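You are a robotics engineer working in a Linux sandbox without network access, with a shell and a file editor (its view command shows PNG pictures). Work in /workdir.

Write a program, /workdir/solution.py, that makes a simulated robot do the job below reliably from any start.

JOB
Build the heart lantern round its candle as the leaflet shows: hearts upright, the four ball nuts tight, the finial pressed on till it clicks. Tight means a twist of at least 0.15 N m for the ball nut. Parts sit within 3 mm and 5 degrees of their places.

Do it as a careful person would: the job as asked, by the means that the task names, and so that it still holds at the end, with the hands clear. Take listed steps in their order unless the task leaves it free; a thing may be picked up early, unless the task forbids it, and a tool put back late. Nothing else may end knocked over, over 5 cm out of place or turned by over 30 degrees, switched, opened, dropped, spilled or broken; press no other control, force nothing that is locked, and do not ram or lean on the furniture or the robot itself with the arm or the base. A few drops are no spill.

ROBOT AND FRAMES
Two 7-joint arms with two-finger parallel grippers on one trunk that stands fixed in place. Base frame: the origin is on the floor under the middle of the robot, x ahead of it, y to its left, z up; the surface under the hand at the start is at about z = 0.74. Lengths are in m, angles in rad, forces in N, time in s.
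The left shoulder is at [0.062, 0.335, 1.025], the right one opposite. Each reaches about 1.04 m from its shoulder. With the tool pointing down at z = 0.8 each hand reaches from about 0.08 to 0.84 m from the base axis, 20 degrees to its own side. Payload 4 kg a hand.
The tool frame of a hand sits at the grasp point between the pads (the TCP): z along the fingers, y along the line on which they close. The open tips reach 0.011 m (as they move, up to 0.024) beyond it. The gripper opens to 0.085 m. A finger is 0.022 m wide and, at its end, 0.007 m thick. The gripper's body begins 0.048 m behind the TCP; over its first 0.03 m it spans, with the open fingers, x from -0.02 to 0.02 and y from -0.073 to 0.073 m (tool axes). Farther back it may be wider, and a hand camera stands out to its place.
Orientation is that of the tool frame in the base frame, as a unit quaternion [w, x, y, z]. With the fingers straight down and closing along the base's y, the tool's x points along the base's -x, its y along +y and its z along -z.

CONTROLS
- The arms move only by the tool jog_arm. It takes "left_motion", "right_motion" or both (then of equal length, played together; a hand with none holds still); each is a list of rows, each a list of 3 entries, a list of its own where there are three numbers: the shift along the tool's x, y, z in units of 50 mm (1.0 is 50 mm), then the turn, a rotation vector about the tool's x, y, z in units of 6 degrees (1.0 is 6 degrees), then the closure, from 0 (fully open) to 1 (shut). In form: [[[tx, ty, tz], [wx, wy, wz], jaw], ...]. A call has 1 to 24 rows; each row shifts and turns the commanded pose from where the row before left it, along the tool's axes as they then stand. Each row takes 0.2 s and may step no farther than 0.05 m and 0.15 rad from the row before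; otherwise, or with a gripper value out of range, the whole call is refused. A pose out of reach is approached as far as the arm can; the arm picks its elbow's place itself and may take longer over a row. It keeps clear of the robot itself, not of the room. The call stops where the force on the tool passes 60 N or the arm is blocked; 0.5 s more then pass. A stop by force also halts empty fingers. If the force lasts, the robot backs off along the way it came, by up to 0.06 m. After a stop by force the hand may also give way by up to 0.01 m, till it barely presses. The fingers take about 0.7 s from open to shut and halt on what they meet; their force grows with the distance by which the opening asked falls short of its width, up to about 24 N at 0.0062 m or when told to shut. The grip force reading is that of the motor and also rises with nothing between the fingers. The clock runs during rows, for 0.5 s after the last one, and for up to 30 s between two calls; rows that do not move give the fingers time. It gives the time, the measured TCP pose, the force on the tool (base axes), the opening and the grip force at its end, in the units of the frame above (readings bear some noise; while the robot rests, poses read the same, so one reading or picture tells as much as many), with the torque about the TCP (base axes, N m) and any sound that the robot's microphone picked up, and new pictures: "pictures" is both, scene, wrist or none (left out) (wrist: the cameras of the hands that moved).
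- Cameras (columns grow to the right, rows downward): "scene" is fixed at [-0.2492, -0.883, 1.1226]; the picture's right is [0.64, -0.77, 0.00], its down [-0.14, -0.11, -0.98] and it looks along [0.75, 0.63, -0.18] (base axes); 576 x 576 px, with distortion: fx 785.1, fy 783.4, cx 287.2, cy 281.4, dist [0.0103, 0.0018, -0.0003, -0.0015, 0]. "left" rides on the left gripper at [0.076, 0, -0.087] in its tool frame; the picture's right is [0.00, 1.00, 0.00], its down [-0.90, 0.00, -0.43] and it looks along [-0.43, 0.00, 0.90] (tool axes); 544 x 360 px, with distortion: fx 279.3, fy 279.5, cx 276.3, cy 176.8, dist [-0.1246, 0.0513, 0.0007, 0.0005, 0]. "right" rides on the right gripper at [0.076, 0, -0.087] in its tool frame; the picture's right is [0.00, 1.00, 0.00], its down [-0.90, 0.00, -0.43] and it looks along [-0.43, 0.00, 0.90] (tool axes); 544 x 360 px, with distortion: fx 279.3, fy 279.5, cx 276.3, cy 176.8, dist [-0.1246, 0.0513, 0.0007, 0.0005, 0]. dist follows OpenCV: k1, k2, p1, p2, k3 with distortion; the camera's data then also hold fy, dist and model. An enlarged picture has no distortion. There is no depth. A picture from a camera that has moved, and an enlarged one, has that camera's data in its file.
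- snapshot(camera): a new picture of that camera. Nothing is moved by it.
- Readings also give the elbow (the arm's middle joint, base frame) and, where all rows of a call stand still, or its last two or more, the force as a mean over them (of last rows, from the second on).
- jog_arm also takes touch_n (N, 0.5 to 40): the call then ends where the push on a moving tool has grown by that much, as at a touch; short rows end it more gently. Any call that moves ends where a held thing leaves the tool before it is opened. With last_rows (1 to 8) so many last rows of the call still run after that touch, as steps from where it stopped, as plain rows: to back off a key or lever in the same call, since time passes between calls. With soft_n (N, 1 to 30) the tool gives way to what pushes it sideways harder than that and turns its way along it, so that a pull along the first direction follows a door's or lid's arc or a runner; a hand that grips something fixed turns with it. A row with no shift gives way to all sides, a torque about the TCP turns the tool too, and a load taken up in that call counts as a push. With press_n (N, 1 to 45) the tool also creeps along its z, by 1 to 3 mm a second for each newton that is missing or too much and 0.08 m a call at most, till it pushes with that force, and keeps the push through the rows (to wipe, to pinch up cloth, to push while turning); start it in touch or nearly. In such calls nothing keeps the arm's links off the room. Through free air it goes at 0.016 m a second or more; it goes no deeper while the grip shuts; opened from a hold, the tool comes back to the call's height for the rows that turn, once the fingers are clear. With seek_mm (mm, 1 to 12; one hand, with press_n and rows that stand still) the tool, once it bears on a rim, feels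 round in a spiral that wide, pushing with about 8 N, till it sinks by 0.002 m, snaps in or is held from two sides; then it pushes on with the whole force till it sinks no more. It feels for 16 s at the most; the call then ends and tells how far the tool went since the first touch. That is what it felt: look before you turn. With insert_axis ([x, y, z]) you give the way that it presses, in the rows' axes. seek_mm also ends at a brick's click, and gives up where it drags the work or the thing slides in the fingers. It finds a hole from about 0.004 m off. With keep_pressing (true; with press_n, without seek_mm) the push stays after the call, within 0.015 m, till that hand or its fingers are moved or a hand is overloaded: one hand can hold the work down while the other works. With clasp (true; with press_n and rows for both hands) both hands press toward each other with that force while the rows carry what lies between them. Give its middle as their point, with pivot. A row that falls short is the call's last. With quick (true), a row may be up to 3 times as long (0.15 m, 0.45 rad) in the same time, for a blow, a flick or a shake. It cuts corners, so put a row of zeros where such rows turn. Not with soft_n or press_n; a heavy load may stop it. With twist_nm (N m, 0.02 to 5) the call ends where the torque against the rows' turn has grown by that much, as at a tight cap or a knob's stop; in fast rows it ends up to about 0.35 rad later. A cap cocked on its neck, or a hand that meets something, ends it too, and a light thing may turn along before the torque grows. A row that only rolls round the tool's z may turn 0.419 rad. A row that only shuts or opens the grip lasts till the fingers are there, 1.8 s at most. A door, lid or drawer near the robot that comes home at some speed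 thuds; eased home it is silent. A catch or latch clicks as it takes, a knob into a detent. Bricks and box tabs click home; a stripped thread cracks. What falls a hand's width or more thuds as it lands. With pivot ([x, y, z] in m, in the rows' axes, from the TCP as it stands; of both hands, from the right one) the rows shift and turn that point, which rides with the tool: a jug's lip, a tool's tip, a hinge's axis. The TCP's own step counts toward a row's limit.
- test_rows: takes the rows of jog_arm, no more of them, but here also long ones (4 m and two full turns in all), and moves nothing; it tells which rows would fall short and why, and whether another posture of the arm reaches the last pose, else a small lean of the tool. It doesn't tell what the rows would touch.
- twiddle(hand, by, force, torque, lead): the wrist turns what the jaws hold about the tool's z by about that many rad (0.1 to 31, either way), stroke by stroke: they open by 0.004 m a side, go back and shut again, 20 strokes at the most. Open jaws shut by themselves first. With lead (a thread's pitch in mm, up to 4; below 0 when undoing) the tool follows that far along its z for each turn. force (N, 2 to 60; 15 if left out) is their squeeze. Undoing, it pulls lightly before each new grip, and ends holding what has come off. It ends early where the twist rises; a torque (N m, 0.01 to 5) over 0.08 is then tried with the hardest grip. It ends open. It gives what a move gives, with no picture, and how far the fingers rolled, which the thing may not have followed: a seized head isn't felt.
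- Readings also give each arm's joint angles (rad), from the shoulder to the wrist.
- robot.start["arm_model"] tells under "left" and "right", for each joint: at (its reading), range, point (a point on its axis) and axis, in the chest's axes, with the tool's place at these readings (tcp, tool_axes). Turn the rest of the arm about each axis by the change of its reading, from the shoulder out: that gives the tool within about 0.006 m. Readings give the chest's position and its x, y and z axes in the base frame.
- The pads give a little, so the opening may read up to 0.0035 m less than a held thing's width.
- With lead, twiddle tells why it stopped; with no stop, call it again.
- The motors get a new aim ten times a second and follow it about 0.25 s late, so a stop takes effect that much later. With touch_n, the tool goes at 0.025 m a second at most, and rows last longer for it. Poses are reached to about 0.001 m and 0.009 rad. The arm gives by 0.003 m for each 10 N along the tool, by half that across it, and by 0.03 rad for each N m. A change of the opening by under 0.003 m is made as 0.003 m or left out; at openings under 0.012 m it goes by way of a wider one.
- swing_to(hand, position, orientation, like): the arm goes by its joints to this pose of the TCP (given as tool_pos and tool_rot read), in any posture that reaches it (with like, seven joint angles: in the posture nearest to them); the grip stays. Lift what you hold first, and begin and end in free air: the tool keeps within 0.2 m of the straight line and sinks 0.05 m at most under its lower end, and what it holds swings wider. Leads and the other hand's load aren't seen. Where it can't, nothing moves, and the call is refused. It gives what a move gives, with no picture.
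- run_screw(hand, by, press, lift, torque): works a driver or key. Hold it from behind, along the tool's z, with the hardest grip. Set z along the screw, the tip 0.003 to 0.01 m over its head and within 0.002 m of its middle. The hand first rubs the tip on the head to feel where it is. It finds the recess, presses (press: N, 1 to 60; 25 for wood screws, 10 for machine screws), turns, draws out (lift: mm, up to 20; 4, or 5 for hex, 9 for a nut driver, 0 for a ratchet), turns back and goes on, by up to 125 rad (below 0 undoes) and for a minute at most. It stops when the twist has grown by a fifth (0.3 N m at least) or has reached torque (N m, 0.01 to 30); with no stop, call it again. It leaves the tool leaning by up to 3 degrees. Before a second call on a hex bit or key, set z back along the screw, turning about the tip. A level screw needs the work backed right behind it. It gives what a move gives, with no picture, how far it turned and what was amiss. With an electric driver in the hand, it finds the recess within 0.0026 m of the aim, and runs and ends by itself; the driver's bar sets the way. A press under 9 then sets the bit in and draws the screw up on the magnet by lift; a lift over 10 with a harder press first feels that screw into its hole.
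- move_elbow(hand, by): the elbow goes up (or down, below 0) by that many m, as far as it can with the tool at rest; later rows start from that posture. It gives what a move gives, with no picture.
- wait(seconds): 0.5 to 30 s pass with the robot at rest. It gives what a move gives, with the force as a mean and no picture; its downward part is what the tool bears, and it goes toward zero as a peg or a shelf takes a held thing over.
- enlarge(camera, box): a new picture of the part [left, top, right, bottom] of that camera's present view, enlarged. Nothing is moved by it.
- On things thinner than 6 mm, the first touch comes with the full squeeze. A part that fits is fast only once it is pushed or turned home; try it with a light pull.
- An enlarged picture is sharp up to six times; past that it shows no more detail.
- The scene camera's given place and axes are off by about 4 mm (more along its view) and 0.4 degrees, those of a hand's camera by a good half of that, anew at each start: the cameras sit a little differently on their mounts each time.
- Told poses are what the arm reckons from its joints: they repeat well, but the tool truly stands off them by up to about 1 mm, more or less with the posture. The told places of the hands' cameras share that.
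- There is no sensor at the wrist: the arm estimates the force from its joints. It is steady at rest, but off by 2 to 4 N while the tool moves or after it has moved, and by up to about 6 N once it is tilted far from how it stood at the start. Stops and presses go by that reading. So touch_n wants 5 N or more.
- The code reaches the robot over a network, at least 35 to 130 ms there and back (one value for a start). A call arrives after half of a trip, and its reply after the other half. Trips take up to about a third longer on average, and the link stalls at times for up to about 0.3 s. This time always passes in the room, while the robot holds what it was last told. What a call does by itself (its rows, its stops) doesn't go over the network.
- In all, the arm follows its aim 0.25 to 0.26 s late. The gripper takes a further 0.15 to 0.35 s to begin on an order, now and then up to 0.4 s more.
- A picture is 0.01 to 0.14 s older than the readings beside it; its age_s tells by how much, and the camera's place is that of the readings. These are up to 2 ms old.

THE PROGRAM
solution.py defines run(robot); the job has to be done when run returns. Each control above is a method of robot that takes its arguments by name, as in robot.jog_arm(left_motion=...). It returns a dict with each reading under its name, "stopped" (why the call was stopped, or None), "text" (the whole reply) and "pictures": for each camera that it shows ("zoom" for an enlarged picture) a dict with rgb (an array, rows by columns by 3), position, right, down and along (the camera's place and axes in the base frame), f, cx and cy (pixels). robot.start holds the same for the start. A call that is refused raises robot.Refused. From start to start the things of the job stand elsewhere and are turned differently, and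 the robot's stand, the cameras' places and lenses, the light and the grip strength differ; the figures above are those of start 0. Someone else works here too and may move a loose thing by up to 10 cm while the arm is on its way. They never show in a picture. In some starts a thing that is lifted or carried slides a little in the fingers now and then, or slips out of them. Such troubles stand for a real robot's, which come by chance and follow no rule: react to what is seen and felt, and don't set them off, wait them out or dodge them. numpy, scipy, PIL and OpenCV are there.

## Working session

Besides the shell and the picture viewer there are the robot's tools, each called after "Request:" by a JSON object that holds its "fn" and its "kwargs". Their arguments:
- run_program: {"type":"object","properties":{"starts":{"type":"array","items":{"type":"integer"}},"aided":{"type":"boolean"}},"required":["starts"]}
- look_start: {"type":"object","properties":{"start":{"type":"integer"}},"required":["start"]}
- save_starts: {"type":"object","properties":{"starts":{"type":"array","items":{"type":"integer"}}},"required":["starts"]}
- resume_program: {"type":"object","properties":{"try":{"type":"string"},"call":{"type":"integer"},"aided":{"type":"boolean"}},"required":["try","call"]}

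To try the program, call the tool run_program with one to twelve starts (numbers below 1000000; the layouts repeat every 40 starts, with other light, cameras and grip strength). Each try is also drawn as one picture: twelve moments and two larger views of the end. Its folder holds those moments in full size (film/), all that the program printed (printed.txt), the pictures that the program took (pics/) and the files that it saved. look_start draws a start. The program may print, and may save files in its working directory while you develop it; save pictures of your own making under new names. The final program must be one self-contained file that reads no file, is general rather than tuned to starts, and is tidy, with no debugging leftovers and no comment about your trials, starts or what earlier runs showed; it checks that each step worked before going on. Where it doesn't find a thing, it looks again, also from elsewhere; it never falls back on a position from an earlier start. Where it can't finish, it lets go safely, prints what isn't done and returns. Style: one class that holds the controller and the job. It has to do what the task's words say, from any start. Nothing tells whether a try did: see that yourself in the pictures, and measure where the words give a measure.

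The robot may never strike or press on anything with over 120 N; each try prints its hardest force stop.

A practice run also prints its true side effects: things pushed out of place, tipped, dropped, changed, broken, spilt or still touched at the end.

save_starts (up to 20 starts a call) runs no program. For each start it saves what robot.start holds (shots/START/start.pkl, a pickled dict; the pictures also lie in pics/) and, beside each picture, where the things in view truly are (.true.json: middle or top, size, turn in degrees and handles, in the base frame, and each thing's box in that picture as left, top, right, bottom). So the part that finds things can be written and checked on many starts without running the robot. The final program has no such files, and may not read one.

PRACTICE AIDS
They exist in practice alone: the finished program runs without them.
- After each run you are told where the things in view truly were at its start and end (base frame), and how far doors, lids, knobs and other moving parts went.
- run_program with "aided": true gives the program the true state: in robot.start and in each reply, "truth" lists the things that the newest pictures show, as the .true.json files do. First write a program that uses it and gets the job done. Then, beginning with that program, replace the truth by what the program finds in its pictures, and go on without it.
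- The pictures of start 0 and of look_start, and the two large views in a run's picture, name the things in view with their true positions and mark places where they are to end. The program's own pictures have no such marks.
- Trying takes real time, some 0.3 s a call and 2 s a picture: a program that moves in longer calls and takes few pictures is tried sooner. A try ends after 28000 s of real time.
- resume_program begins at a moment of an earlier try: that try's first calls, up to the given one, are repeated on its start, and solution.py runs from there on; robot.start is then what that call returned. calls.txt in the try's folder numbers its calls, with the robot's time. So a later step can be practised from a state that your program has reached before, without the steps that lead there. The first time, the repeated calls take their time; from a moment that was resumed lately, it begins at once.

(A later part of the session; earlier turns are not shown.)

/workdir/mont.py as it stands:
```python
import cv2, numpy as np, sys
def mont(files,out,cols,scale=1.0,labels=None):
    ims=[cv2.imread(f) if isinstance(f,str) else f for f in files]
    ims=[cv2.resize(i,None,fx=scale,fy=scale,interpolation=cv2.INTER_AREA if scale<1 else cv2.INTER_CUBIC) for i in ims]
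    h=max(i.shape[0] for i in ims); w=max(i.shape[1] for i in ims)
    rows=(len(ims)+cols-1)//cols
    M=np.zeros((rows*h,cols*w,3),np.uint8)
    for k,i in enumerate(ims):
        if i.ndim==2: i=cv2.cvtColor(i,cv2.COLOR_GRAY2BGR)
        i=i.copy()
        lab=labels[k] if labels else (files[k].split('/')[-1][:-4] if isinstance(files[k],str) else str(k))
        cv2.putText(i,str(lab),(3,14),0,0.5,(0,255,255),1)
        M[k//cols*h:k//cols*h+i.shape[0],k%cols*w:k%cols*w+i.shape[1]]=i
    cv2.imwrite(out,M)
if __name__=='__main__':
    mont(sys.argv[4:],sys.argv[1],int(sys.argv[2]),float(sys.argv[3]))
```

```bash
cd /workdir && cat src/70_job.py src/80_top.py src/90_run.py
```

```text
    # ------------------------------------------------------------ making room

    def choose_site(self):
        """A place between the racks where both hands reach over the whole lantern."""
        racks = [(rack.pose, SOLIDS[rack.kind][0]) for rack in self.all("post rack", "panel rack")]

        def merit(site):
            rim = apply(site, filling(SOLIDS["base"][0]))
            room = min(distance(rim, *rack).min() for rack in racks)
            reach = min(self.slack(hand, downward(apply(site, [0.055, y, 0.29])))
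                        for hand, y in (("left", -0.055), ("right", 0.055)))
            return 4 * min(room, 0.02) + min(reach, 0.02) - 0.05 * apart(site, self.one("base").pose)

        return max((frame([x, y, TABLE]) for x in max(self.front + 0.08, 0.49) + np.arange(8) * 0.01
                    for y in np.arange(-12, 13) * 0.01), key=merit)

    def drag_path(self):
        """Poses of the base from where it is to the site."""
        start = self.one("base").pose
        return [frame(start[:3, 3] + part * (self.site - start)[:3, 3], yaw=(1 - part) * yaw_of(start))
                for part in np.linspace(0, 1, 12)]

    def crowding(self, points):
        """How far points lie inside the room that the base needs on its way and at the site."""
        solid = SOLIDS["base"][0]
        points = np.array(points) * [1, 1, 0] + (TABLE + 0.009) * UP
        way = np.min([distance(points, pose, solid) for pose in self.drag_path()], 0)
        return np.maximum(0.05 - way, 0.075 - distance(points, self.site, solid))

    def free_place(self, thing):
        """A level place within easy reach of the left hand, with room round it."""
        places = np.array([(x, y, 0) for x in np.arange(self.front + 0.06, 0.66, 0.01)
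                           for y in np.arange(0.1, 0.44, 0.01)])
        places[:, 2] = self.surface(places)
        level = np.all([self.surface(places + offset) == places[:, 2] for offset in disc(45, count=12)], 0)
        places = places[level & (self.crowding(places) < -0.02)]
        racks = self.all("post rack", "panel rack")
        room = np.min([distance(places + 0.01 * UP, other.pose, solid) for other in self.things
                       if not any(other is one for one in (thing, *racks)) for solid in SOLIDS[other.kind]], 0)
        merit = (np.minimum(room, 0.06) + 0.2 * np.minimum(room, 0.15) + places[:, 2]
                 - 0.08 * np.linalg.norm(places[:, :2] - [0.54, 0.27], axis=1))
        return frame(places[merit.argmax()])

    def shift(self, thing, goals):
        """Moves a thing to one of the goals, with the hand that suits it."""
        hand = max(HANDS, key=lambda hand: self.plan(hand, thing, goals)[0] + 0.5 * (hand == "left"))
        self.set_down(hand, self.take(hand, thing, goals))

    def put_aside(self, thing):
        place, stance = self.free_place(thing), STANCES.get(thing.kind, frame())
        self.shift(thing, [place @ frame(yaw=yaw) @ stance for yaw in ALL_ROUND[::2]])

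    def stage(self, thing, stance, goals, holds):
        """Lays a thing so that the left hand can take it with one of the holds and bring it to a goal."""
        place, here = self.free_place(thing), thing.pose
        poses, merits = [here] + [place @ frame(yaw=yaw) @ stance for yaw in ALL_ROUND], []
        for thing.pose in poses:
            merits.append(self.plan("left", thing, goals, holds)[0])
        thing.pose = here
        if merits[0] < max(merits) - 0.1:
            self.shift(thing, [pose for pose, merit in zip(poses, merits) if merit > max(merits) - 0.03])

    # ------------------------------------------------------------ the steps

    def place_base(self):
        """Slides the base to the site, with one finger in its recess."""
        base = self.one("base")
        self.site = self.choose_site()
        for thing in self.all("candle") + self.all("cup", "finial", "nut"):
            if self.crowding([thing.pose[:3, 3]])[0] > 0:
                self.put_aside(thing)
        hand = max(HANDS, key=lambda hand: self.plan(hand, base, [self.site])[0])
        self.use(hand)
        self.grasp(hand, base, [self.site])
        self.follow(hand, [pose @ inverse(base.grip) for pose in self.drag_path()])
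        pose = self.aim[hand] @ base.grip
        base.pose = frame([*pose[:2, 3], TABLE], yaw=yaw_of(pose))
        self.release(hand)
        self.spot(hand, base)
        if apart(base.pose, self.site) > 0.01 or abs(yaw_of(base.pose)) > 6 * DEG:
            raise Trouble("the base didn't slide to its site")
        base.built = True

    def fit_part(self, hand, thing, seats, depth, force):
        base = self.one("base")
        if self.held[hand] is not thing:
            thing.seat = inverse(base.pose) @ self.take(hand, thing, [base.pose @ seat for seat in seats])
        self.insert(hand, thing.seat, depth, force)
        self.release(hand)

    def fit_cup(self):
        self.fit_part("left", self.one("cup"), [frame([0, 0, 0.005], yaw=yaw) for yaw in ALL_ROUND[::2]], 0.013, 10)

    def fit_candle(self):
        self.fit_part("left", self.one("candle"), [frame([0, 0, 0.009], yaw=yaw) for yaw in ALL_ROUND[::2]], 0.025, 10)

    def fit_post(self, corner):
        post = next(post for post in self.all("post") if not post.built)
        seat = frame([*np.array(CORNERS[corner]) * MM, 0.006], yaw=QUARTERS[corner])
        self.fit_part("left", post, [seat], 0.012, 15)

    def find_grooves(self, hand, side, seat):
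        """Where a panel has to go, from close pictures of the two posts, taken with the panel a little aside."""
        base = self.one("base")
        goal = base.pose @ seat
        aside = 0.035 * np.sign(goal[:3, 1] @ (self.shoulder[hand] - goal[:3, 3]))
        self.carry(hand, goal @ frame([0, aside, 0.158], yaw=2 * DEG))
        self.spot(hand, base)
        ends = []
        for corner, groove in ((side, [0.0065, 0, 0]), ((side + 1) % 4, [0, 0.0065, 0])):
            post = self.seated("post", corner)
            self.spot(hand, post, 0.005)
            ends.append(apply(post.pose, groove))
        way, yaw = ends[1] - ends[0], yaw_of(goal)
        return frame([*np.mean(ends, 0)[:2], goal[2, 3]], yaw=yaw + wrap(np.arctan2(way[1], way[0]) - yaw, np.pi))

    def enter_grooves(self, hand, goal):
        """Brings the panel's foot between the studs and a little way into the grooves; gives the aim that
        takes it home, or None if it caught on a post."""
        panel = self.held[hand]
        self.carry(hand, raised(goal, 0.15))
        home = self.line_up(hand, goal, 0.15)
        for _ in range(4):
            self.follow(hand, [raised(home, height) for height in (0.145, 0.14, 0.136, 0.133)], rest=1)
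            pose = self.inspect(hand)
            miss = apply(inverse(goal), pose[:3, 3])
            if abs(miss[0]) < 0.001 and abs(miss[1]) < 0.0004:
                break
            home = frame(goal[:3, :2] @ -miss[:2] * 0.8) @ raised(self.aim[hand], -miss[2])
        home, grip = raised(self.aim[hand], -miss[2]), panel.grip
        for height in (0.1255, 0.119):
            short = self.feel(hand, raised(home, height), 6)
            self.inspect(hand)
            if short > 0.0025 or gap(grip, panel.grip)[0] > 0.0025:
                self.move(hand, raised(home, 0.155), step=0.006)
                return None
        return home

    def fit_panel(self, colour, side):
        hand, base = "right", self.one("base")
        panel = next(panel for panel in self.all(colour + " panel") if not panel.built)
        seat = frame(yaw=QUARTERS[side]) @ frame([0, -0.055, 0.018])
        seats = [seat, seat @ frame(yaw=np.pi)] if colour == "red" else [seat]
        if self.held[hand] is not panel:
            panel.seat = inverse(base.pose) @ self.take(hand, panel, [base.pose @ seat for seat in seats])
        for _ in range(5):
            home = self.enter_grooves(hand, self.find_grooves(hand, side, panel.seat))
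            if home is None:
                continue
            self.feel(hand, raised(home, -0.005), 10)
            if self.tool(hand)[2, 3] < home[2, 3] + 0.003:
                self.build_in(panel, panel.seat)
                self.release(hand)
                return
            self.move(hand, raised(home, 0.155), step=0.008)
        raise Trouble(f"a {colour} panel didn't go into its grooves")

    def fit_roof(self):
        base = self.one("base")
        if not self.held["right"]:
            self.use("right")
            self.travel("right", downward(apply(base.pose, [0.02, -0.08, 0.2]), np.pi))
            self.spot("right", base)
        self.fit_part("right", self.one("roof"), [frame([0, 0, 0.148])], 0.015, 10)

    # ------------------------------------------------------------ the nuts

    def round_views(self, nut):
        """Three tool poses round a nut from which the left hand sees it; none if there is no room for them."""
        place = nut.pose[:3, 3] + 0.07 * UP
        way = place - self.shoulder["left"]
        poses = [downward(place, np.arctan2(way[1], way[0]) + np.pi + swing) for swing in (-2.1, 0, 2.1)]
        if all(self.reaches("left", pose) for pose in poses) and self.clearance(poses, self.body(0.04), [nut]) > 0.02:
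            return poses
        return []

    def find_hole(self, views, middle):
        """The direction in which a nut's hole faces, or None if none of the pictures shows it."""
        ways, sums, counts = ball(1000, 1500), 0, 0
        rings = np.array([[(disc(radius, 9, count=8)) @ align(UP, way).T for radius in (1.6, 5.2)] for way in ways])
        for view in views:
            sight = view.eye[:3, 3] - middle
            facing = ways @ sight > 0.3 * np.linalg.norm(sight)
            pixels = self.project(view, middle + rings)
            red = map_coordinates(self.layers(view, "any")[0], pixels.T[::-1], order=1, mode="nearest").T
            sums += facing * (1 - red[:, 0].mean(1) / np.maximum(np.quantile(red[:, 1], 0.2, axis=1), 1))
            counts += facing
        darkness = sums / np.maximum(counts, 1) + 0.03 * counts
        return ways[darkness.argmax()] if darkness.max() > 0.42 else None

    def examine(self, nut):
        """Looks at a nut from three sides and notes how it lies; gives the height of its middle."""
        if not self.round_views(nut):
            self.put_aside(nut)
        self.use("left")
        self.jaw["left"], views = 1 - 0.04 / OPENING, []
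        for pose in self.round_views(nut):
            self.travel("left", pose)
            if not views:
                self.spot("left", nut, 0.02)
            views.append(self.look_at("left", apply(nut.pose, ball(16, 30))))
        pose, share = self.fit(views, OUTLINES["nut"], frame(nut.pose[:3, 3]), (3, 3, 3, 0, 0, 0), reach=0.005,
                               covers=self.obstacles([nut]))
        if share < 0.65:
            nut.lost = True
            raise Trouble("a nut isn't where it was")
        middle, ground = pose[:3, 3], self.surface(pose[:3, 3])
        hole = self.find_hole(views, middle)
        lie = STANCES["nut"] if hole is None else frame(yaw=np.arctan2(hole[1], hole[0])) @ tipped(np.arccos(-hole[2]))
        nut.pose = frame([*middle[:2], ground]) @ lie
        return middle[2] - ground

    def tumble(self, nut):
        """Rolls a nut in the fingers by up to 85 degrees toward standing on its flat."""
        tilt = tilt_of(nut.pose)
        step = min(tilt - 95 * DEG if tilt > 105 * DEG else tilt, 85 * DEG)
        hold = frame(rotation=turn([0, tilt, 0])) @ downward([0, 0, 0], np.pi, -step / 2)
        holds = [hold @ frame([0, 0, 0.0037 - tip_reach(0.024)])]
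        goals = [self.free_place(nut) @ frame(yaw=yaw) @ tipped(tilt - step) for yaw in ALL_ROUND]
        self.stage(nut, tipped(tilt), goals, holds)
        self.set_down("left", self.take("left", nut, goals, holds))

    def stand_up(self, nut):
        """Brings a nut to stand on its flat, where the left hand can take it from straight above."""
        for attempt in range(6):
            height = self.examine(nut)
            if attempt == 0 and tilt_of(nut.pose) < DEG and height > 0.0106:
                nut.pose = frame([*nut.pose[:2, 3], self.surface(nut.pose[:3, 3])]) @ tipped(80 * DEG)
            if tilt_of(nut.pose) < DEG:
                return
            self.tumble(nut)
        raise Trouble("a nut couldn't be stood on its flat")

    def twist(self, hand, by, torque):
        """Turns the nut between the fingers; gives how far, and whether the twist rose to the torque."""
        reply = self.call("twiddle", hand=hand, by=by, force=15, torque=torque, lead=1.0)
        self.aim[hand], self.jaw[hand] = self.tool(hand), 1 - self.width(hand) / OPENING
        return reply.get("fingers rolled", 0), "rose to the torque" in (reply["stopped"] or "")

    def find_stud(self, hand, seat):
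        """Where the nut's middle has to go, from a close picture of its stud."""
        pose = raised(self.one("base").pose @ seat, -0.009)
        view = self.look_at(hand, apply(pose, OUTLINES["stud"][0][0][0]))
        pose, share = self.fit([view], OUTLINES["stud"], pose, (2, 2, 0, 0, 0, 0), reach=0.003)
        if share < 0.45:
            raise Trouble("a stud isn't where it should be")
        return apply(pose, 0.009 * UP)

    def fit_nut(self, corner):
        """Sets a nut on a stud and runs it down to the roof."""
        base, hand = self.one("base"), "left"
        nut = min((nut for nut in self.all("nut") if not nut.built), key=lambda nut: apart(nut.pose, base.pose))
        self.stand_up(nut)
        seat = frame([*np.array(CORNERS[corner]) * MM, 0.165])
        goals = [base.pose @ seat @ frame(yaw=yaw) for yaw in ALL_ROUND]
        self.take(hand, nut, goals, [inverse(frame(rotation=nut.pose[:3, :3])) @ pinch(0.009, 0.024, yaw, 0)
                                     for yaw in ALL_ROUND])
        goal = min(goals, key=lambda goal: abs(self.posture(hand, goal @ inverse(nut.grip))[6] + 1.2))
        self.carry(hand, raised(goal, 0.033))
        self.spot(hand, self.landmark())
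        goal[:3, 3] = self.find_stud(hand, seat)
        for _ in range(4):
            home = self.line_up(hand, goal, 0.02)
            self.move(hand, raised(home, 0.011), step=0.005)
            self.feel(hand, raised(home, -0.003), 5)
            if apart(self.inspect(hand), goal) < 0.001 and 0.003 < (self.tool(hand) - home)[2, 3] < 0.008:
                break
            self.move(hand, raised(home, 0.02), step=0.005)
        else:
            raise Trouble("a nut couldn't be set on its stud")
        turned, down = 0, False
        for _ in range(8):
            rolled, rose = self.twist(hand, min(48 - turned, 31), 0.06)
            turned += rolled
            down = rose and turned > 25
            if down or turned > 47:
                break
        self.release(hand)
        if not down:
            nut.pose, nut.lost = goal, True
            raise Trouble("a nut didn't run down its stud")
        self.build_in(nut, seat)

    def tighten(self, corner):
        """Tightens a nut while the other hand holds the lantern by the opposite one."""
        nut, opposite = self.seated("nut", corner), self.seated("nut", corner - 2)
        hand = "left" if nut.pose[1, 3] > opposite.pose[1, 3] else "right"
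        helper, outward = OTHER[hand], np.pi / 2 if hand == "left" else -np.pi / 2
        self.use(helper)
        self.grasp(helper, opposite, [opposite.pose], [pinch(0.009, 0.024, outward + swing, 25 * DEG)
                                                       for swing in (0, -0.3, 0.3)])
        self.grasp(hand, nut, [nut.pose], [pinch(0.009, 0.024, yaw, 0) for yaw in ALL_ROUND])
        tight = any(self.twist(hand, 1.5, torque)[1] for torque in (0.22, 0.22, 0.19, 0.17))
        self.release(hand)
        self.release(helper)
        if not tight:
            raise Trouble("a nut didn't come tight")

    # ------------------------------------------------------------ the finial

    def meeting(self, holds):
        """A pose for the finial, low over the table, at which both hands have reach and room for their holds."""
        body = self.body(0.052)

        def merit(pose):
            tools = [pose @ hold for hold in holds]
            if not all(map(self.reaches, HANDS, tools)):
                return -np.inf
            return 30 * self.clearance(tools, body, self.all("finial"), 0.02) - pose[2, 3] - sum(
                map(self.strain, HANDS, tools))

        return max((frame([self.front + 0.13, y, z], turn([lean * DEG, 0, 0]))
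                    for y in (0.18, 0.24) for z in (0.83, 0.87, 0.91, 0.95) for lean in (35, 45)), key=merit)

    def hand_over(self, finial):
        """The left hand takes the finial by its lobes and offers its faces to the right hand."""
        giver = frame(rotation=STANCES["finial"][:3, :3].T) @ pinch(0.007, 0.035, -np.pi / 2, 0)
        taker = downward([0, 0, 0.006], np.pi)
        place = self.meeting((giver, taker))
        self.stage(finial, STANCES["finial"], [place], [giver])
        self.take("left", finial, [place], [giver])
        self.carry("left", place)
        pose = self.inspect("left") @ frame([0, 0.001, 0]) @ taker
        self.jaw["right"] = 1 - 0.028 / OPENING
        self.travel("right", pose @ frame(-0.04 * UP))
        if self.feel("right", pose) > 0.003 or abs(self.set_jaw("right", 0) - 0.013) > 0.003:
            self.release("right", 0.028)
            raise Trouble("the finial couldn't be handed over")
        grip = inverse(self.tool("right")) @ self.tool("left") @ finial.grip
        self.release("left")
        finial.grip, self.held["right"] = frame(grip[:3, 3] * [1, 0, 1], taker[:3, :3].T), finial

    def fit_finial(self):
        """Sets the finial in the roof, its heart along the red panels, and presses till it clicks."""
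        base, finial, hand = self.one("base"), self.one("finial"), "right"
        if self.held[hand] is not finial:
            self.hand_over(finial)
        self.use(hand)
        seat = min((frame([0, 0, 0.211], yaw=yaw) for yaw in QUARTERS[1::2]),
                   key=lambda seat: self.strain(hand, base.pose @ seat @ inverse(finial.grip)))
        self.insert(hand, seat, 0.01, 6)
        clicked = any(self.follow(hand, [self.aim[hand]], rest=9, press_n=force).get("heard")
                      for force in (18, 26, 32, 38, 45, 45))
        self.move(hand, raised(self.aim[hand], 0.002))
        self.release(hand, 0.03)
        if not clicked:
            raise Trouble("the finial didn't click")

    # ------------------------------------------------------------ the whole job

    def steps(self):
        """The leaflet's steps in their order: name, method and arguments."""
        return [("finding the parts", self.survey), ("the base", self.place_base), ("the cup", self.fit_cup),
                ("the candle", self.fit_candle),
                *((f"post {k + 1}", self.fit_post, k) for k in range(4)),
                *((f"red panel {k + 1}", self.fit_panel, "red", 2 * k + 1) for k in range(2)),
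                *((f"pink panel {k + 1}", self.fit_panel, "pink", 2 * k) for k in range(2)),
                ("the roof", self.fit_roof),
                *((f"nut {k + 1}", self.fit_nut, k) for k in range(4)),
                *((f"tightening nut {k + 1}", self.tighten, k) for k in range(4)),
                ("the finial", self.fit_finial)]

    def regroup(self):
        """After trouble: lets go of what is built in, puts small things back and finds what was lost."""
        for hand, thing in self.held.items():
            if thing and (thing.built or thing.kind == "base"):
                self.release(hand)
            elif thing and thing.kind in ("cup", "candle", "nut") or thing and (hand, thing.kind) == ("left", "finial"):
                self.set_down(hand, thing.pose)
        for thing in self.things:
            if thing.lost:
                self.recover(thing)

    def attempt(self, step, arguments):
        """Does a step, afresh after each trouble; gives the last trouble if it can't be done."""
        for count in range(8):
            try:
                if count:
                    self.regroup()
                return step(*arguments)
            except Stuck as error:
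                return error
            except (Trouble, self.robot.Refused) as error:
                trouble = error
        return trouble

    def withdraw(self):
        """Puts down what the hands still hold and takes them clear."""
        for hand, thing in self.held.items():
            if thing and not thing.built:
                self.set_down(hand, thing.pose)
            elif thing:
                self.release(hand)
        for hand in HANDS:
            self.park(hand)

    def build(self):
        steps = self.steps()
        while steps:
            _, step, *arguments = steps[0]
            if trouble := self.attempt(step, arguments):
                print(f"Stopped because {trouble}. Not done: {', '.join(name for name, *_ in steps)}.")
                break
            steps.pop(0)
        else:
            print("The lantern is built.")
        self.attempt(self.withdraw, ())


def run(robot):
    LanternBuilder(robot).build()
```

```bash
cd /workdir && cat dev.py x_c.py build.py ed.py ck.py t3.py t4.py; ls
```

```text
import pickle, time, os, sys, traceback
np.set_printoptions(suppress=True, linewidth=200)
def brief(T): return f"({T[0,3]*1e3:.1f},{T[1,3]*1e3:.1f},{T[2,3]*1e3:.1f}) y{np.degrees(yaw_of(T)):.1f} t{np.degrees(min(tilt_of(T),np.pi-tilt_of(T))):.1f}"
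class Dev(LanternBuilder):
    ncall=0; nfit=0; npic=0; verbose=True; draw=True
    def __init__(s,robot,resume=None):
        s.t0=time.time(); Dev.me=s
        if resume:
            s.__dict__.update(pickle.load(open('/workdir/runs/%s/ckpt_%s.pkl'%tuple(resume.split('/')),'rb'))); s.robot=robot
            robot.start['pictures']=s.pics0; s.t0=time.time(); s.npic=0; s.__dict__.setdefault('bias',{h:np.zeros(3) for h in HANDS})
            s.wall=s.fixtures[1][0][1,3]
            for t in s.things:
                if not hasattr(t,'on'): t.on=s.one('base') if t.built else None
                if not hasattr(t,'lost'): t.lost=False; t.built|=t.kind=='base' and hasattr(s,'site')
        else:
            LanternBuilder.__init__(s,robot); s.pics0=robot.start['pictures']
            s.tag='%d'%(abs(hash(tuple(robot.start['right_tool_pos'])))%1000)
    def save(s,name,quiet=False):
        d={k:v for k,v in s.__dict__.items() if k!='robot'}
        pickle.dump(d,open(f'ckpt_{name}.pkl','wb')); line=f'== CKPT {name} call {s.ncall} t {s.reading["t"]} real {time.time()-s.t0:.0f}'
        s.log(line,not quiet)
    def log(s,line,loud=True):
        open('log.txt','a').write(line+'\n')
        if loud: print(line)
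    def call(s,control,**a):
        try: r=LanternBuilder.call(s,control,**a)
        except s.robot.Refused as e: s.log(f'  REFUSED {control} {str(e)[:200]}'); raise
        s.ncall+=1
        if control in('snapshot','enlarge'): s.npic+=1; return r
        h=a.get('hand') or ('left' if 'left_motion' in a else 'right')
        ex={k:v for k,v in r.items() if k not in('text','pictures','t','stopped','truth') and not k.startswith(('left_','right_','chest','stopped')) and 'joints allow' not in k}
        opt={k:(round(v,3) if isinstance(v,float) else v) for k,v in a.items() if not k.endswith('motion') and k not in('hand','insert_axis','pivot')}
        ex={k:v for k,v in ex.items() if not(control=='move_elbow' and 'out of reach' in k)}
        loud=s.verbose is True or ex or (r['stopped'] and 'as much as was asked' not in r['stopped']) or (s.verbose and 'touch_n' in a and s.held[h])
        if control=='twiddle' and not s.verbose: loud=False
        s.log(' '.join(map(str,[f"  #{s.ncall} t{r['t']:.0f} {h[0]} {'' if control=='jog_arm' else control}",brief(s.tool(h)),'F',r[h+'_contact_force'],'Mz',r[h+'_wrist_torque'][2],'w%.1f'%(r[h+'_grip_width']*1e3),'q%.1f,%.1f'%tuple(r[h+'_joint angles'][2::4]),opt or '',(r['stopped'] or '').replace('stopped in row','STOP').replace('the force on the tool changed by as much as was asked','touch').split('; the commanded')[0].replace(' (left hand)','').replace(' (right hand)','')[:200],ex or ''])),loud)
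        return r
    def view_of(s,hand,picture):
        v=LanternBuilder.view_of(s,hand,picture); v.n=s.ncall; v.npic=s.npic; return v
    def fit(s,views,outlines,pose,play,pivot=None,reach=0.004,covers=(),**k):
        out=LanternBuilder.fit(s,views,outlines,pose,play,pivot,reach,covers,**k); s.nfit+=1
        bare=[{k:x for k,x in vars(v).items() if k not in('rgb','layers')} for v in views]
        with open('fits.pkl','ab') as f: pickle.dump(dict(n=s.nfit,views=bare,outlines=outlines,pose=pose,play=play,pivot=pivot,reach=reach,covers=covers,out=out),f)
        who=sys._getframe(1).f_code.co_name
        d=inverse(frame(pose[:3,3]))@out[0]
        s.log(f'  fit{s.nfit} {who} #{s.ncall} {brief(out[0])} d {np.round(d[:3,3]*1e3,1)} q{out[1]:.2f}',s.verbose or out[1]<0.5)
        if s.draw:
            ims=[]
            for v in views[-2:]:
                im=cv2.resize(v.rgb[:,:,::-1].astype(np.uint8),None,fx=1.5,fy=1.5,interpolation=cv2.INTER_CUBIC)
                rows=s.edges(v,outlines,out[0],0.001,covers)
                for P,r in zip(s.project(v,apply(out[0],rows[:,:3])),rows):
                    ok=r[8]>5 and abs((P-r[5:7])@r[3:5])*r[7]<max(.0005,.8*r[7])
                    cv2.circle(im,tuple(np.int32(((P+.5)*1.5-.5)*16)),12,(0,255,0) if ok else (255,0,255),-1,cv2.LINE_AA,4)
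                ims.append(im[:536])
            cv2.imwrite(f'fit{s.nfit:03d}_{who}.jpg',np.hstack(ims),[1,88])
        return out
    def recover(s,thing):
        a=thing.pose; n=s.ncall; LanternBuilder.recover(s,thing); s.log(f'  RECOVERED {thing.kind} #{n}-{s.ncall} {brief(a)} -> {brief(thing.pose)}')
    def locate(s,views,kind,*a):
        out=LanternBuilder.locate(s,views,kind,*a); s.log(f'  locate {kind} {out[0]:.2f} {brief(out[1])}',s.verbose and len(views)>1); return out
    def regroup(s):
        s.ntr=getattr(s,'ntr',0)+1; s.call('snapshot',camera='scene'); s.npic+=0; s.save(f'trouble{s.ntr}',quiet=True); LanternBuilder.regroup(s)
    goal=None
    def enter_grooves(s,hand,goal):
        s.goal=goal; s.log(f'  GROOVES {brief(goal)} vs base {np.round((inverse(s.one("base").pose@s.held[hand].seat)@goal)[:2,3]*1e3,2)} {np.degrees(yaw_of(inverse(s.one("base").pose@s.held[hand].seat)@goal)):.2f}',False)
        try: out=LanternBuilder.enter_grooves(s,hand,goal)
        finally: s.goal=None
        if out is None: s.log(f'  CAUGHT #{s.ncall}'); s.scene(goal[:3,3]+.1*UP,.12)
        return out
    def inspect(s,hand,*a):
        g=s.held[hand].grip; p=LanternBuilder.inspect(s,hand,*a)
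        if s.goal is not None:
            d=inverse(s.goal)@p; s.log(f'  MISS {np.round(d[:3,3]*1e3,2)} rot {np.round(np.degrees(turn_of(d)),2)} moved {gap(g,s.held[hand].grip)[0]*1e3:.1f}',False)
        return p
    def scene(s,point,half):
        v=LanternBuilder.view_of(s,'left',s.pics0['scene']); u=s.project(v,np.array(point),v.told); r=half*v.focus[0]/apply(inverse(v.told),point)[2]
        return s.call('enlarge',camera='scene',box=[int(np.clip(x,0,576)) for x in(u[0]-r,u[1]-r,u[0]+r,u[1]+r)])
    def truth(s,name,r=None): return [t for t in (r or s.reading).get('truth',[]) if t['name'].endswith(name)]
def _init(e,*a):
    Exception.__init__(e,*a); s=Dev.me; s.log(f'  TROUBLE #{s.ncall} {a[0]} | '+'>'.join([f.name for f in traceback.extract_stack()][:-1][-5:]))
Trouble.__init__=_init
def stretch(s,first,last):
    names=[x[0] for x in s.steps()]
    for name,step,*a in s.steps()[names.index(first):names.index(last)+1]:
        if s.attempt(step,a):
            print('GAVE UP in',name); s.call('snapshot',camera='scene'); s.look('left'); s.look('right'); s.save('trouble'); return False
        s.save(name.replace(' ','_'),quiet=True)
    return True
def run(robot):
    s=Dev(robot); s.verbose=False
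    stretch(s,'finding the parts','the roof'); s.save('end')
import glob,sys
src=''.join(open(f).read() for f in sorted(glob.glob('/workdir/src/*.py')))
open('/workdir/lantern.py','w').write(src)
if len(sys.argv)>1:
    src+='\n\n'+open('/workdir/dev.py').read()+'\n\n'+open(sys.argv[1]).read()
open('/workdir/solution.py','w').write(src)
compile(src,'solution.py','exec')
import re
def sub(f,a,b,n=1):
    s=open(f).read(); assert s.count(a)>=1,(f,a)
    if n==1: assert s.count(a)==1,(f,a,s.count(a))
    open(f,'w').write(s.replace(a,b))
def between(f,a,b,new):
    s=open(f).read(); i=s.index(a); j=s.index(b,i) if b else len(s); open(f,'w').write(s[:i]+new+s[j:])
H,K,M,V,F,G,J,T,R=['/workdir/src/%s.py'%n for n in '10_head 20_kit 30_motion 40_vision 50_find 60_handle 70_job 80_top 90_run'.split()]
import pickle
from lantern import *
np.set_printoptions(suppress=True,precision=3,linewidth=200)
def load(name):
    s=LanternBuilder.__new__(LanternBuilder); s.__dict__.update(pickle.load(open('/workdir/runs/%s/ckpt_%s.pkl'%tuple(name.split('/')),'rb')))
    s.wall=s.fixtures[1][0][1,3]
    for t in s.things:
        t.__dict__.setdefault("lost",False)
        if not hasattr(t,'on'): t.on=s.one('base') if t.built else None
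    return s
import json,sv
from lantern import *
import lantern
def jview(f):
    d=json.load(open(f[:-4]+'.json')); d['rgb']=cv2.imread(f)[:,:,::-1]
    s=LanternBuilder.__new__(LanternBuilder); s.mount={'left':np.eye(4)}; s.reading={'left_grip_width':0.085}
    return s.view_of('left',d)
def orth(v,c,z,half,res,yaw=0):
    g=np.arange(-half,half,res); X,Y=np.meshgrid(g,g)
    P=apply(frame([c[0],c[1],z],yaw=yaw),np.stack([-Y,-X,0*X],-1))
    u=LanternBuilder.project(v,P).astype(np.float32)
    return cv2.remap(v.rgb[:,:,::-1].astype(np.uint8),u[...,0],u[...,1],cv2.INTER_CUBIC)
def grid(im,step):
    im=im.copy(); n=im.shape[0]//2
    for k in range(-40,41):
        p=int(n+k*step); ov=im.copy(); cv2.line(ov,(p,0),(p,9999),(255,255,0),1); cv2.line(ov,(0,p),(9999,p),(255,255,0),1); im=cv2.addWeighted(ov,.6 if k==0 else .2,im,.4 if k==0 else .8,0)
    return im
if __name__=='__main__':
    v=jview('runs/003_start0/pics/022_zoom.png')
    m=(v.rgb[...,0]>2.2*v.rgb[...,1]); ys,xs=np.nonzero(m)
    ray=v.eye[:3,:3]@np.r_[(np.array([xs.mean(),ys.mean()])-v.middle)/v.focus,1]; c=v.eye[:3,3]+ray*(0.7475-v.eye[2,3])/ray[2]; print(c,v.eye[:3,3])
    a=grid(orth(v,c,0.7475,0.035,0.0001,np.radians(-137)),50)
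    V=sv.load(0)
    b=grid(orth(V[0],(0.59,-0.301),0.778,0.0875,0.00025,np.radians(4)),40)
    cv2.imwrite('v/a.png',np.hstack([a,b]))
    for k in (0,9,11,13):
        print(k,[ (t['name'],t['centre'],t['size'],t['yaw'],t['tilt']) for v in sv.load(k) for t in v.truth or [] if 'finial' in t['name']][:1])
def cview(run,k,ck,hand='left',width=0.05):
    """k-th picture taken (1-based)"""
    import pickle,glob
    d=pickle.load(open(ck if '/' in ck else f'runs/{run}/ckpt_{ck}.pkl','rb'))
    s=LanternBuilder.__new__(LanternBuilder); s.__dict__.update(d); s.reading[hand+'_grip_width']=width
    f=pics(run)[k-1]; p=json.load(open(f[:-4]+'.json')); p['rgb']=cv2.imread(f)[:,:,::-1]
    return s,s.view_of(hand,p)
def pics(run):
    import glob
    return sorted([f for f in glob.glob(f'runs/{run}/pics/*.png') if '/000_' not in f],key=lambda f:int(f.split('/')[-1].split('_')[0]))
def fits(run,off=0):
    import pickle
    out={}; P=pics(run)
    with open(f'runs/{run}/fits.pkl','rb') as f:
        while True:
            try: d=pickle.load(f)
            except EOFError: return out
            d['files']=[P[v['npic']-1+off] for v in d['views']]; out[d['n']]=d
def fviews(d): return [SimpleNamespace(**v,rgb=np.float32(cv2.imread(f)[:,:,::-1]),layers={}) for v,f in zip(d['views'],d['files'])]
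S=LanternBuilder.__new__(LanternBuilder)
def polar(v,T,z,r0,r1,res=0.02):
    r=np.arange(r0,r1,res); a=np.arange(0,360,.5)*DEG
    P=np.stack([np.outer(r,np.cos(a)),np.outer(r,np.sin(a)),np.full((len(r),len(a)),z)],-1)*MM
    u=np.float32(LanternBuilder.project(v,apply(T,P))); im=cv2.remap(v.rgb[:,:,::-1].astype(np.uint8),u,None,cv2.INTER_CUBIC)
    for k in range(int(r0)+1,int(r1)+1):
        y=int((k-r0)/res); cv2.line(im,(0,y),(720,y),(255,255,0),1); cv2.putText(im,str(k),(2,y-2),0,.4,(0,255,255))
    return im
from t3 import *
s=LanternBuilder.__new__(LanternBuilder); s.mount={h:np.eye(4) for h in HANDS}
import glob
def tr(k,name):
    out={}
    for f in glob.glob(f'shots/{k}/pics/*.true.json'):
        for t in json.load(open(f))['things']:
            if t['name'].endswith(name): out[tuple(t['centre'])]=t
    return list(out.values())
if __name__=='__main__':
  for k in (0,2,6,9,11,13,16,19):
    V=sv.load(k); line=f'{k}: '
    for name,z,vs in(('panel',.77,V[:1]),('post',.755,V[3:4])):
        T=tr(k,name); c=np.mean([t['centre'] for t in T],0); yaw=wrap(np.mean([wrap(t['yaw']*DEG,np.pi/2) for t in T]),np.pi/2)
        v=vs[0]; F=frame([c[0],c[1],z],yaw=yaw); L=s.layers(v,'warm')[0]
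        def prof(pts): 
            u=s.project(v,apply(F,pts)); return map_coordinates(L,u.T[::-1],order=1).T.mean(0)
        g=np.arange(-.32,.2,.0005)
        px=np.gradient(prof(np.array([[[x,y,0] for x in g] for y in np.linspace(-.1,.1,21)])))
        py=np.gradient(prof(np.array([[[x,y,0] for y in g] for x in np.linspace(-.09,-.05,21)])))
        def pk(p,a,b,sg): m=(g>a)&(g<b); return g[m][np.argmax(p[m]*sg)]*1e3
        line+=f'{name} n{len(T)} yaw{yaw/DEG:.0f} x {pk(px,-.3,-.2,1):.0f} {pk(px,.03,.09,-1):.0f} y {pk(py,-.15,-.09,1):.0f} {pk(py,.09,.15,-1):.0f} '
        line+=str([np.round(apply(inverse(F),t['centre'])[:2]*1e3).tolist() for t in (tr(k,'roof') if name=='panel' else tr(k,'cup'))])+' | '
    print(line)
__pycache__
build.py
ck.py
ckpt
core0.py
dev.py
e1.py
ed.py
lantern.py
lantern_old.py
lib0.py
mont.py
pics
runs
shots
solution.py
src
src_old
start0
sv.py
t1.py
t10.py
t11.py
t12.py
t13.py
t14.py
t15.py
t16.py
t17.py
t18.py
t2.py
t3.py
t4.py
t4b.py
t5.py
t6.py
t7.py
t8.py
t9.py
v
vis0.py
x_a.py
x_b.py
x_c.py
x_d.py
x_survey.py
```

```bash
cd /workdir && grep -n -E "CKPT|GROOVES|MISS|CAUGHT|TROUBLE" runs/031_start16/log.txt | sed -n 1,70p; echo; awk '/CKPT post_4/{f=1} f{print; n++} n>60{exit}' runs/031_start16/log.txt | cut -c1-200
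```

```text
41:== CKPT finding_the_parts call 49 t 82.4 real 145
56:== CKPT the_base call 61 t 105.2 real 188
76:== CKPT the_cup call 78 t 130.6 real 253
96:== CKPT the_candle call 95 t 159.7 real 323
115:== CKPT post_1 call 111 t 184.9 real 391
134:== CKPT post_2 call 127 t 208.3 real 460
155:== CKPT post_3 call 145 t 234.0 real 539
175:== CKPT post_4 call 162 t 260.9 real 621
195:  GROOVES (580.4,27.6,758.0) y-90.0 t0.0 vs base [0.22 0.02] -0.20
200:  MISS [  0.55  -0.15 149.9 ] rot [-0.27  0.16  0.01] moved 0.8
203:  MISS [  0.03   0.39 133.58] rot [-0.27 -0.19  0.01] moved 0.6
206:  MISS [  1.71   0.1  126.87] rot [-0.3  -0.69  0.26] moved 1.8
209:  MISS [  2.43   0.27 120.1 ] rot [-0.41 -1.    0.44] moved 1.0
211:  CAUGHT #188
221:  GROOVES (580.1,27.6,758.0) y-89.9 t0.0 vs base [ 0.43 -0.01] -0.18
226:  MISS [ -2.96   0.28 150.91] rot [ 0.13  1.35 -0.1 ] moved 2.6
229:  MISS [ -0.14   0.6  147.1 ] rot [ 0.24 -0.15 -0.19] moved 3.5
232:  MISS [  0.07   0.52 135.15] rot [ 0.26 -0.35 -0.32] moved 2.1
235:  MISS [  0.15  -0.01 133.52] rot [ 0.27 -0.48 -0.44] moved 0.2
238:  MISS [  1.8    0.12 126.87] rot [ 0.2  -1.26 -0.3 ] moved 2.2
241:  MISS [  2.65  -0.04 121.74] rot [ 0.15 -1.61 -0.23] moved 1.6
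243:  CAUGHT #210
253:  GROOVES (580.3,27.9,758.0) y-89.9 t0.0 vs base [0.28 0.07] -0.13
258:  MISS [ -1.06  -0.51 146.55] rot [-0.17  0.84 -0.04] moved 3.3
261:  MISS [  0.41  -0.13 149.82] rot [ 0.04 -0.1  -0.23] moved 0.7
264:  MISS [ -0.08   0.34 134.76] rot [ 0.06 -0.33 -0.41] moved 1.2
267:  MISS [  1.52   0.2  125.76] rot [-0.01 -1.02 -0.37] moved 1.8
270:  MISS [  1.41  -0.7  121.32] rot [-0.03 -1.16 -0.32] moved 1.3
272:  CAUGHT #230
282:  GROOVES (580.5,27.9,758.0) y-89.9 t0.0 vs base [0.25 0.07] -0.19
287:  MISS [ -1.65   0.11 146.42] rot [0.09 1.26 0.12] moved 4.2
290:  MISS [  0.41  -0.77 151.2 ] rot [-0.07 -0.15 -0.12] moved 0.9
293:  MISS [ -0.13  -0.21 133.94] rot [-0.03 -0.25 -0.23] moved 0.7
296:  MISS [  2.33  -0.01 127.07] rot [-0.08 -1.36  0.01] moved 2.7
298:  CAUGHT #248
308:  GROOVES (580.4,27.8,758.0) y-89.9 t0.0 vs base [0.34 0.02] -0.17
313:  MISS [ -2.84  -0.63 147.62] rot [-0.14  1.36  0.03] moved 3.2
316:  MISS [ -0.1   -0.87 150.71] rot [-0.09 -0.02 -0.15] moved 0.8
319:  MISS [  0.24   0.33 133.84] rot [-0.07 -0.13 -0.13] moved 0.7
322:  MISS [  3.17   0.51 126.64] rot [-0.16 -1.39  0.13] moved 3.0
324:  CAUGHT #266
325:  TROUBLE #267 a red panel didn't go into its grooves | <module>>run>stretch>attempt>fit_panel
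326:== CKPT trouble1 call 268 t 361.0 real 958
336:  GROOVES (580.8,27.6,758.0) y-89.8 t0.0 vs base [0.2  0.21] -0.02
341:  MISS [ -2.79   0.   148.22] rot [0.09 1.48 0.2 ] moved 3.3
344:  MISS [ -0.14  -0.03 150.47] rot [-0.   -0.21  0.03] moved 0.3
347:  MISS [  0.29   0.84 136.82] rot [ 0.19 -0.61  0.08] moved 0.6
350:  MISS [  1.56  -0.63 130.85] rot [-0.12 -1.34  0.09] moved 2.2
353:  MISS [  0.96   0.28 133.37] rot [-0.05 -1.41  0.05] moved 0.6
356:  MISS [  2.06   0.37 126.78] rot [-0.13 -2.13  0.12] moved 1.8
359:  MISS [  0.79   0.62 121.25] rot [-0.1  -1.95  0.16] moved 0.9
371:  GROOVES (578.2,26.3,758.0) y-93.0 t0.0 vs base [0.58 0.48] 0.10
375:  MISS [ -2.43  -0.   146.7 ] rot [0.02 1.45 0.15] moved 3.7
378:  MISS [ -0.45  -0.59 149.82] rot [0.09 0.03 0.13] moved 0.2
381:  MISS [  1.29  -0.23 133.44] rot [-0.   -0.7   0.09] moved 1.8
384:  MISS [  1.28   0.31 127.48] rot [ 0.04 -1.15  0.1 ] moved 5.3
387:  MISS [  0.13  -0.43 134.04] rot [-0.01 -1.26  0.06] moved 0.9
390:  MISS [ -0.48   0.68 136.18] rot [ 0.37 -1.3  -0.02] moved 1.4
393:  MISS [ 17.62   0.81 127.52] rot [  0.33 -11.84   0.13] moved 17.8
395:  CAUGHT #314
404:  GROOVES (577.7,26.1,758.0) y-93.4 t0.0 vs base [0.48 0.16] -0.21
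409:  MISS [  0.74   0.38 151.11] rot [ 0.25 -0.21  0.27] moved 0.8
412:  MISS [ -0.4    0.05 133.62] rot [ 0.22 -0.2   0.29] moved 0.5
415:  MISS [ -0.55   0.43 126.15] rot [ 0.23 -0.19  0.32] moved 0.4
418:  MISS [ -0.2    0.45 119.83] rot [ 0.16 -0.25  0.45] moved 0.6
431:  GROOVES (577.8,26.5,758.0) y-93.0 t0.0 vs base [ 0.51 -0.23] 0.04
436:  MISS [  0.2   -0.37 149.96] rot [-0.07 -0.01  0.06] moved 0.2
439:  MISS [ -0.08   0.07 132.77] rot [-0.08  0.02  0.13] moved 0.1
442:  MISS [ -0.09   0.37 126.56] rot [-0.05  0.01  0.13] moved 0.2
445:  MISS [  0.54   0.07 118.91] rot [-0.09 -0.26  0.21] moved 0.6

== CKPT post_4 call 162 t 260.9 real 621
  #163 t263 l  (469.8,84.0,1080.3) y-89.0 t0.4 F [-0.8, -0.9, -1.0] Mz -0.01 w35.2 q-0.5,0.9   
  #164 t266 l  (451.1,385.2,1081.2) y0.0 t0.2 F [-0.9, -1.0, -0.9] Mz -0.08 w35.2 q-0.0,0.1   
  #165 t270 r  (723.1,-245.0,1079.4) y95.2 t6.7 F [3.0, 1.3, -0.5] Mz 0.02 w20.4 q0.2,1.6   
  #166 t272 r  (723.3,-245.5,917.1) y95.3 t0.1 F [2.9, 1.1, 0.9] Mz -0.01 w20.4 q0.2,1.6   
  locate red panel 0.85 (726.4,-246.6,743.0) y-84.9 t0.0
  fit26 spot #167 (725.9,-246.1,743.0) y-85.1 t0.0 d [-0.5  0.6  0. ] q0.93
  #168 t273 r  (725.8,-246.0,897.8) y94.8 t0.1 F [1.9, 1.6, 1.3] Mz -0.05 w20.4 q0.2,1.6   
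  #169 t276 r  (725.3,-246.1,856.2) y94.8 t0.2 F [1.9, 0.9, 0.7] Mz 0.08 w20.4 q0.2,1.6 {'touch_n': 8.0}  
  #170 t277 r  (726.0,-246.1,856.9) y94.8 t0.1 F [2.6, 1.6, 0.7] Mz 0.03 w4.0 q0.2,1.6   
  #171 t279 r  (726.0,-245.7,887.1) y94.8 t0.1 F [2.6, 0.5, -2.0] Mz -0.21 w4.0 q0.2,1.6   
  #172 t280 r  (725.8,-245.9,1048.9) y94.7 t4.9 F [2.4, 0.8, 1.0] Mz -0.03 w4.0 q0.2,1.6   
  #173 t283 r  (545.4,29.4,1048.7) y92.4 t0.2 F [1.2, 2.0, 0.2] Mz -0.05 w4.0 q0.2,1.1   
  #174 t284 r  (545.1,29.6,1028.3) y92.4 t0.2 F [2.8, 0.3, 1.9] Mz -0.09 w4.0 q0.2,1.1   
  locate base 0.96 (525.0,27.5,740.0) y0.4 t0.0
  fit27 spot #175 (525.4,27.6,740.0) y0.2 t0.0 d [0.4 0.1 0. ] q1.00
  locate post 0.81 (580.6,-27.6,746.0) y90.2 t0.0
  fit28 spot #176 (580.5,-27.6,746.0) y90.8 t0.0 d [-0.1 -0.   0. ] q0.98
  locate post 0.86 (580.2,82.9,746.0) y-179.8 t0.0
  fit29 spot #177 (580.3,82.9,746.0) y-179.4 t0.0 d [0.1 0.1 0. ] q0.97
  GROOVES (580.4,27.6,758.0) y-90.0 t0.0 vs base [0.22 0.02] -0.20
  #178 t286 r  (545.3,29.3,1048.2) y92.4 t0.2 F [3.0, 1.6, -0.1] Mz -0.07 w4.0 q0.2,1.1   
  #179 t287 r  (580.9,27.8,1048.3) y90.2 t0.2 F [2.2, 1.8, 0.6] Mz -0.07 w4.0 q0.2,1.0   
  #180 t288 r  (580.9,27.1,1021.5) y90.2 t0.3 F [1.3, -0.4, -1.1] Mz 0.04 w4.0 q0.2,1.0   
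  fit30 inspect #181 (580.3,27.1,907.9) y-90.0 t0.3 d [ 0.2 -0.1  1.4] q0.84
  MISS [  0.55  -0.15 149.9 ] rot [-0.27  0.16  0.01] moved 0.8
  #182 t291 r  (580.8,27.6,1004.4) y90.2 t0.2 F [-1.3, 0.3, 1.9] Mz -0.05 w4.0 q0.2,1.0   
  fit31 inspect #183 (580.8,27.6,891.6) y-89.9 t0.3 d [-0.  -0.4  1.3] q0.93
  MISS [  0.03   0.39 133.58] rot [-0.27 -0.19  0.01] moved 0.6
  #184 t292 r  (581.5,27.2,997.1) y90.2 t0.2 F [1.3, -1.2, 0.1] Mz -0.04 w4.0 q0.3,1.1 {'touch_n': 6}  
  fit32 inspect #185 (580.5,25.9,884.9) y-89.7 t0.8 d [ 0.1 -1.2  2. ] q0.84
  MISS [  1.71   0.1  126.87] rot [-0.3  -0.69  0.26] moved 1.8
  #186 t294 r  (580.6,27.7,989.9) y90.2 t0.3 F [2.7, 0.2, 1.5] Mz -0.06 w4.0 q0.3,1.1 {'touch_n': 6}  
  fit33 inspect #187 (580.7,25.2,878.1) y-89.5 t1.1 d [ 0.1 -0.4  2.1] q0.81
  MISS [  2.43   0.27 120.1 ] rot [-0.41 -1.    0.44] moved 1.0
  #188 t296 r  (580.2,27.4,1026.2) y90.2 t0.3 F [2.6, 1.0, -1.6] Mz -0.2 w4.0 q0.3,1.1   
  CAUGHT #188
  #190 t297 r  (580.3,27.4,1046.8) y90.2 t0.2 F [1.6, 2.4, -1.2] Mz -0.11 w4.0 q0.3,1.0   
  #191 t298 r  (544.8,28.0,1047.2) y91.9 t0.7 F [3.2, 1.9, 0.7] Mz -0.12 w4.0 q0.3,1.1   
  #192 t300 r  (544.5,27.4,1027.1) y91.9 t0.7 F [2.2, 0.2, 1.2] Mz 0.02 w4.0 q0.3,1.1   
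  locate base 0.96 (525.4,27.6,740.0) y0.2 t0.0
  fit34 spot #193 (525.1,27.8,740.0) y0.3 t0.0 d [-0.2  0.2  0. ] q1.00
  locate post 0.77 (580.4,-27.4,746.0) y90.3 t0.0
  fit35 spot #194 (580.3,-27.7,746.0) y90.7 t0.0 d [-0.1 -0.3  0. ] q0.96
  locate post 0.88 (579.9,83.1,746.0) y-177.7 t0.0
  fit36 spot #195 (579.9,82.9,746.0) y-178.8 t0.0 d [ 0.  -0.1  0. ] q0.97
  GROOVES (580.1,27.6,758.0) y-89.9 t0.0 vs base [ 0.43 -0.01] -0.18
  #196 t302 r  (544.4,28.0,1047.7) y91.9 t0.7 F [2.2, -0.1, -1.2] Mz 0.0 w4.0 q0.3,1.1   
  #197 t302 r  (579.6,28.3,1047.4) y89.7 t1.0 F [1.8, 1.2, -0.4] Mz -0.06 w4.0 q0.2,1.0   
  #198 t304 r  (579.4,28.4,1019.3) y89.7 t1.1 F [2.2, 0.0, 0.1] Mz 0.14 w4.0 q0.2,1.0   
  fit37 inspect #199 (580.4,30.6,908.9) y-90.0 t1.4 d [0.  0.  1.2] q0.85
  MISS [ -2.96   0.28 150.91] rot [ 0.13  1.35 -0.1 ] moved 2.6
  #200 t305 r  (579.9,27.7,1018.3) y89.7 t0.4 F [0.5, -0.6, 1.4] Mz 0.0 w4.0 q0.3,1.0   
  fit38 inspect #201 (580.7,27.8,905.1) y-90.1 t0.3 d [-0.1 -0.5  0.8] q0.94
  MISS [ -0.14   0.6  147.1 ] rot [ 0.24 -0.15 -0.19] moved 3.5
  #202 t307 r  (579.7,27.6,1005.0) y89.7 t0.4 F [1.8, 0.8, 2.7] Mz 0.06 w4.0 q0.2,1.0   
  fit39 inspect #203 (580.7,27.6,893.1) y-90.2 t0.4 d [-0.1  0.1  0.9] q0.89
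  MISS [  0.07   0.52 135.15] rot [ 0.26 -0.35 -0.32] moved 2.1
  #204 t309 r  (579.2,27.5,1002.9) y89.7 t0.4 F [1.1, 0.9, 2.7] Mz -0.2 w4.0 q0.2,1.0   
  fit40 inspect #205 (580.1,27.5,891.5) y-90.4 t0.5 d [-0.1 -0.1  0.8] q0.94
  MISS [  0.15  -0.01 133.52] rot [ 0.27 -0.48 -0.44] moved 0.2
```

```bash
cd /workdir && ls runs/031_start16/pics | sed -n 20,60p | tr '\n' ' '; cd runs/031_start16; python3 ../../mont.py ../../v/a.png 3 0.6 fit027_spot.jpg fit028_spot.jpg fit029_spot.jpg fit031_inspect.jpg fit032_inspect.jpg fit033_inspect.jpg
```

```text
035_zoom.png 038_zoom.json 038_zoom.png 042_zoom.json 042_zoom.png 050_zoom.json 050_zoom.png 053_zoom.json 053_zoom.png 057_zoom.json 057_zoom.png 061_zoom.json 061_zoom.png 068_zoom.json 068_zoom.png 077_zoom.json 077_zoom.png 082_zoom.json 082_zoom.png 092_zoom.json 092_zoom.png 093_zoom.json 093_zoom.png 1001_zoom.json 1001_zoom.png 1003_zoom.json 1003_zoom.png 1005_zoom.json 1005_zoom.png 1011_zoom.json 1011_zoom.png 1012_zoom.json 1012_zoom.png 1013_zoom.json 1013_zoom.png 1017_zoom.json 1017_zoom.png 1019_zoom.json 1019_zoom.png 1021_zoom.json 1021_zoom.png 
```

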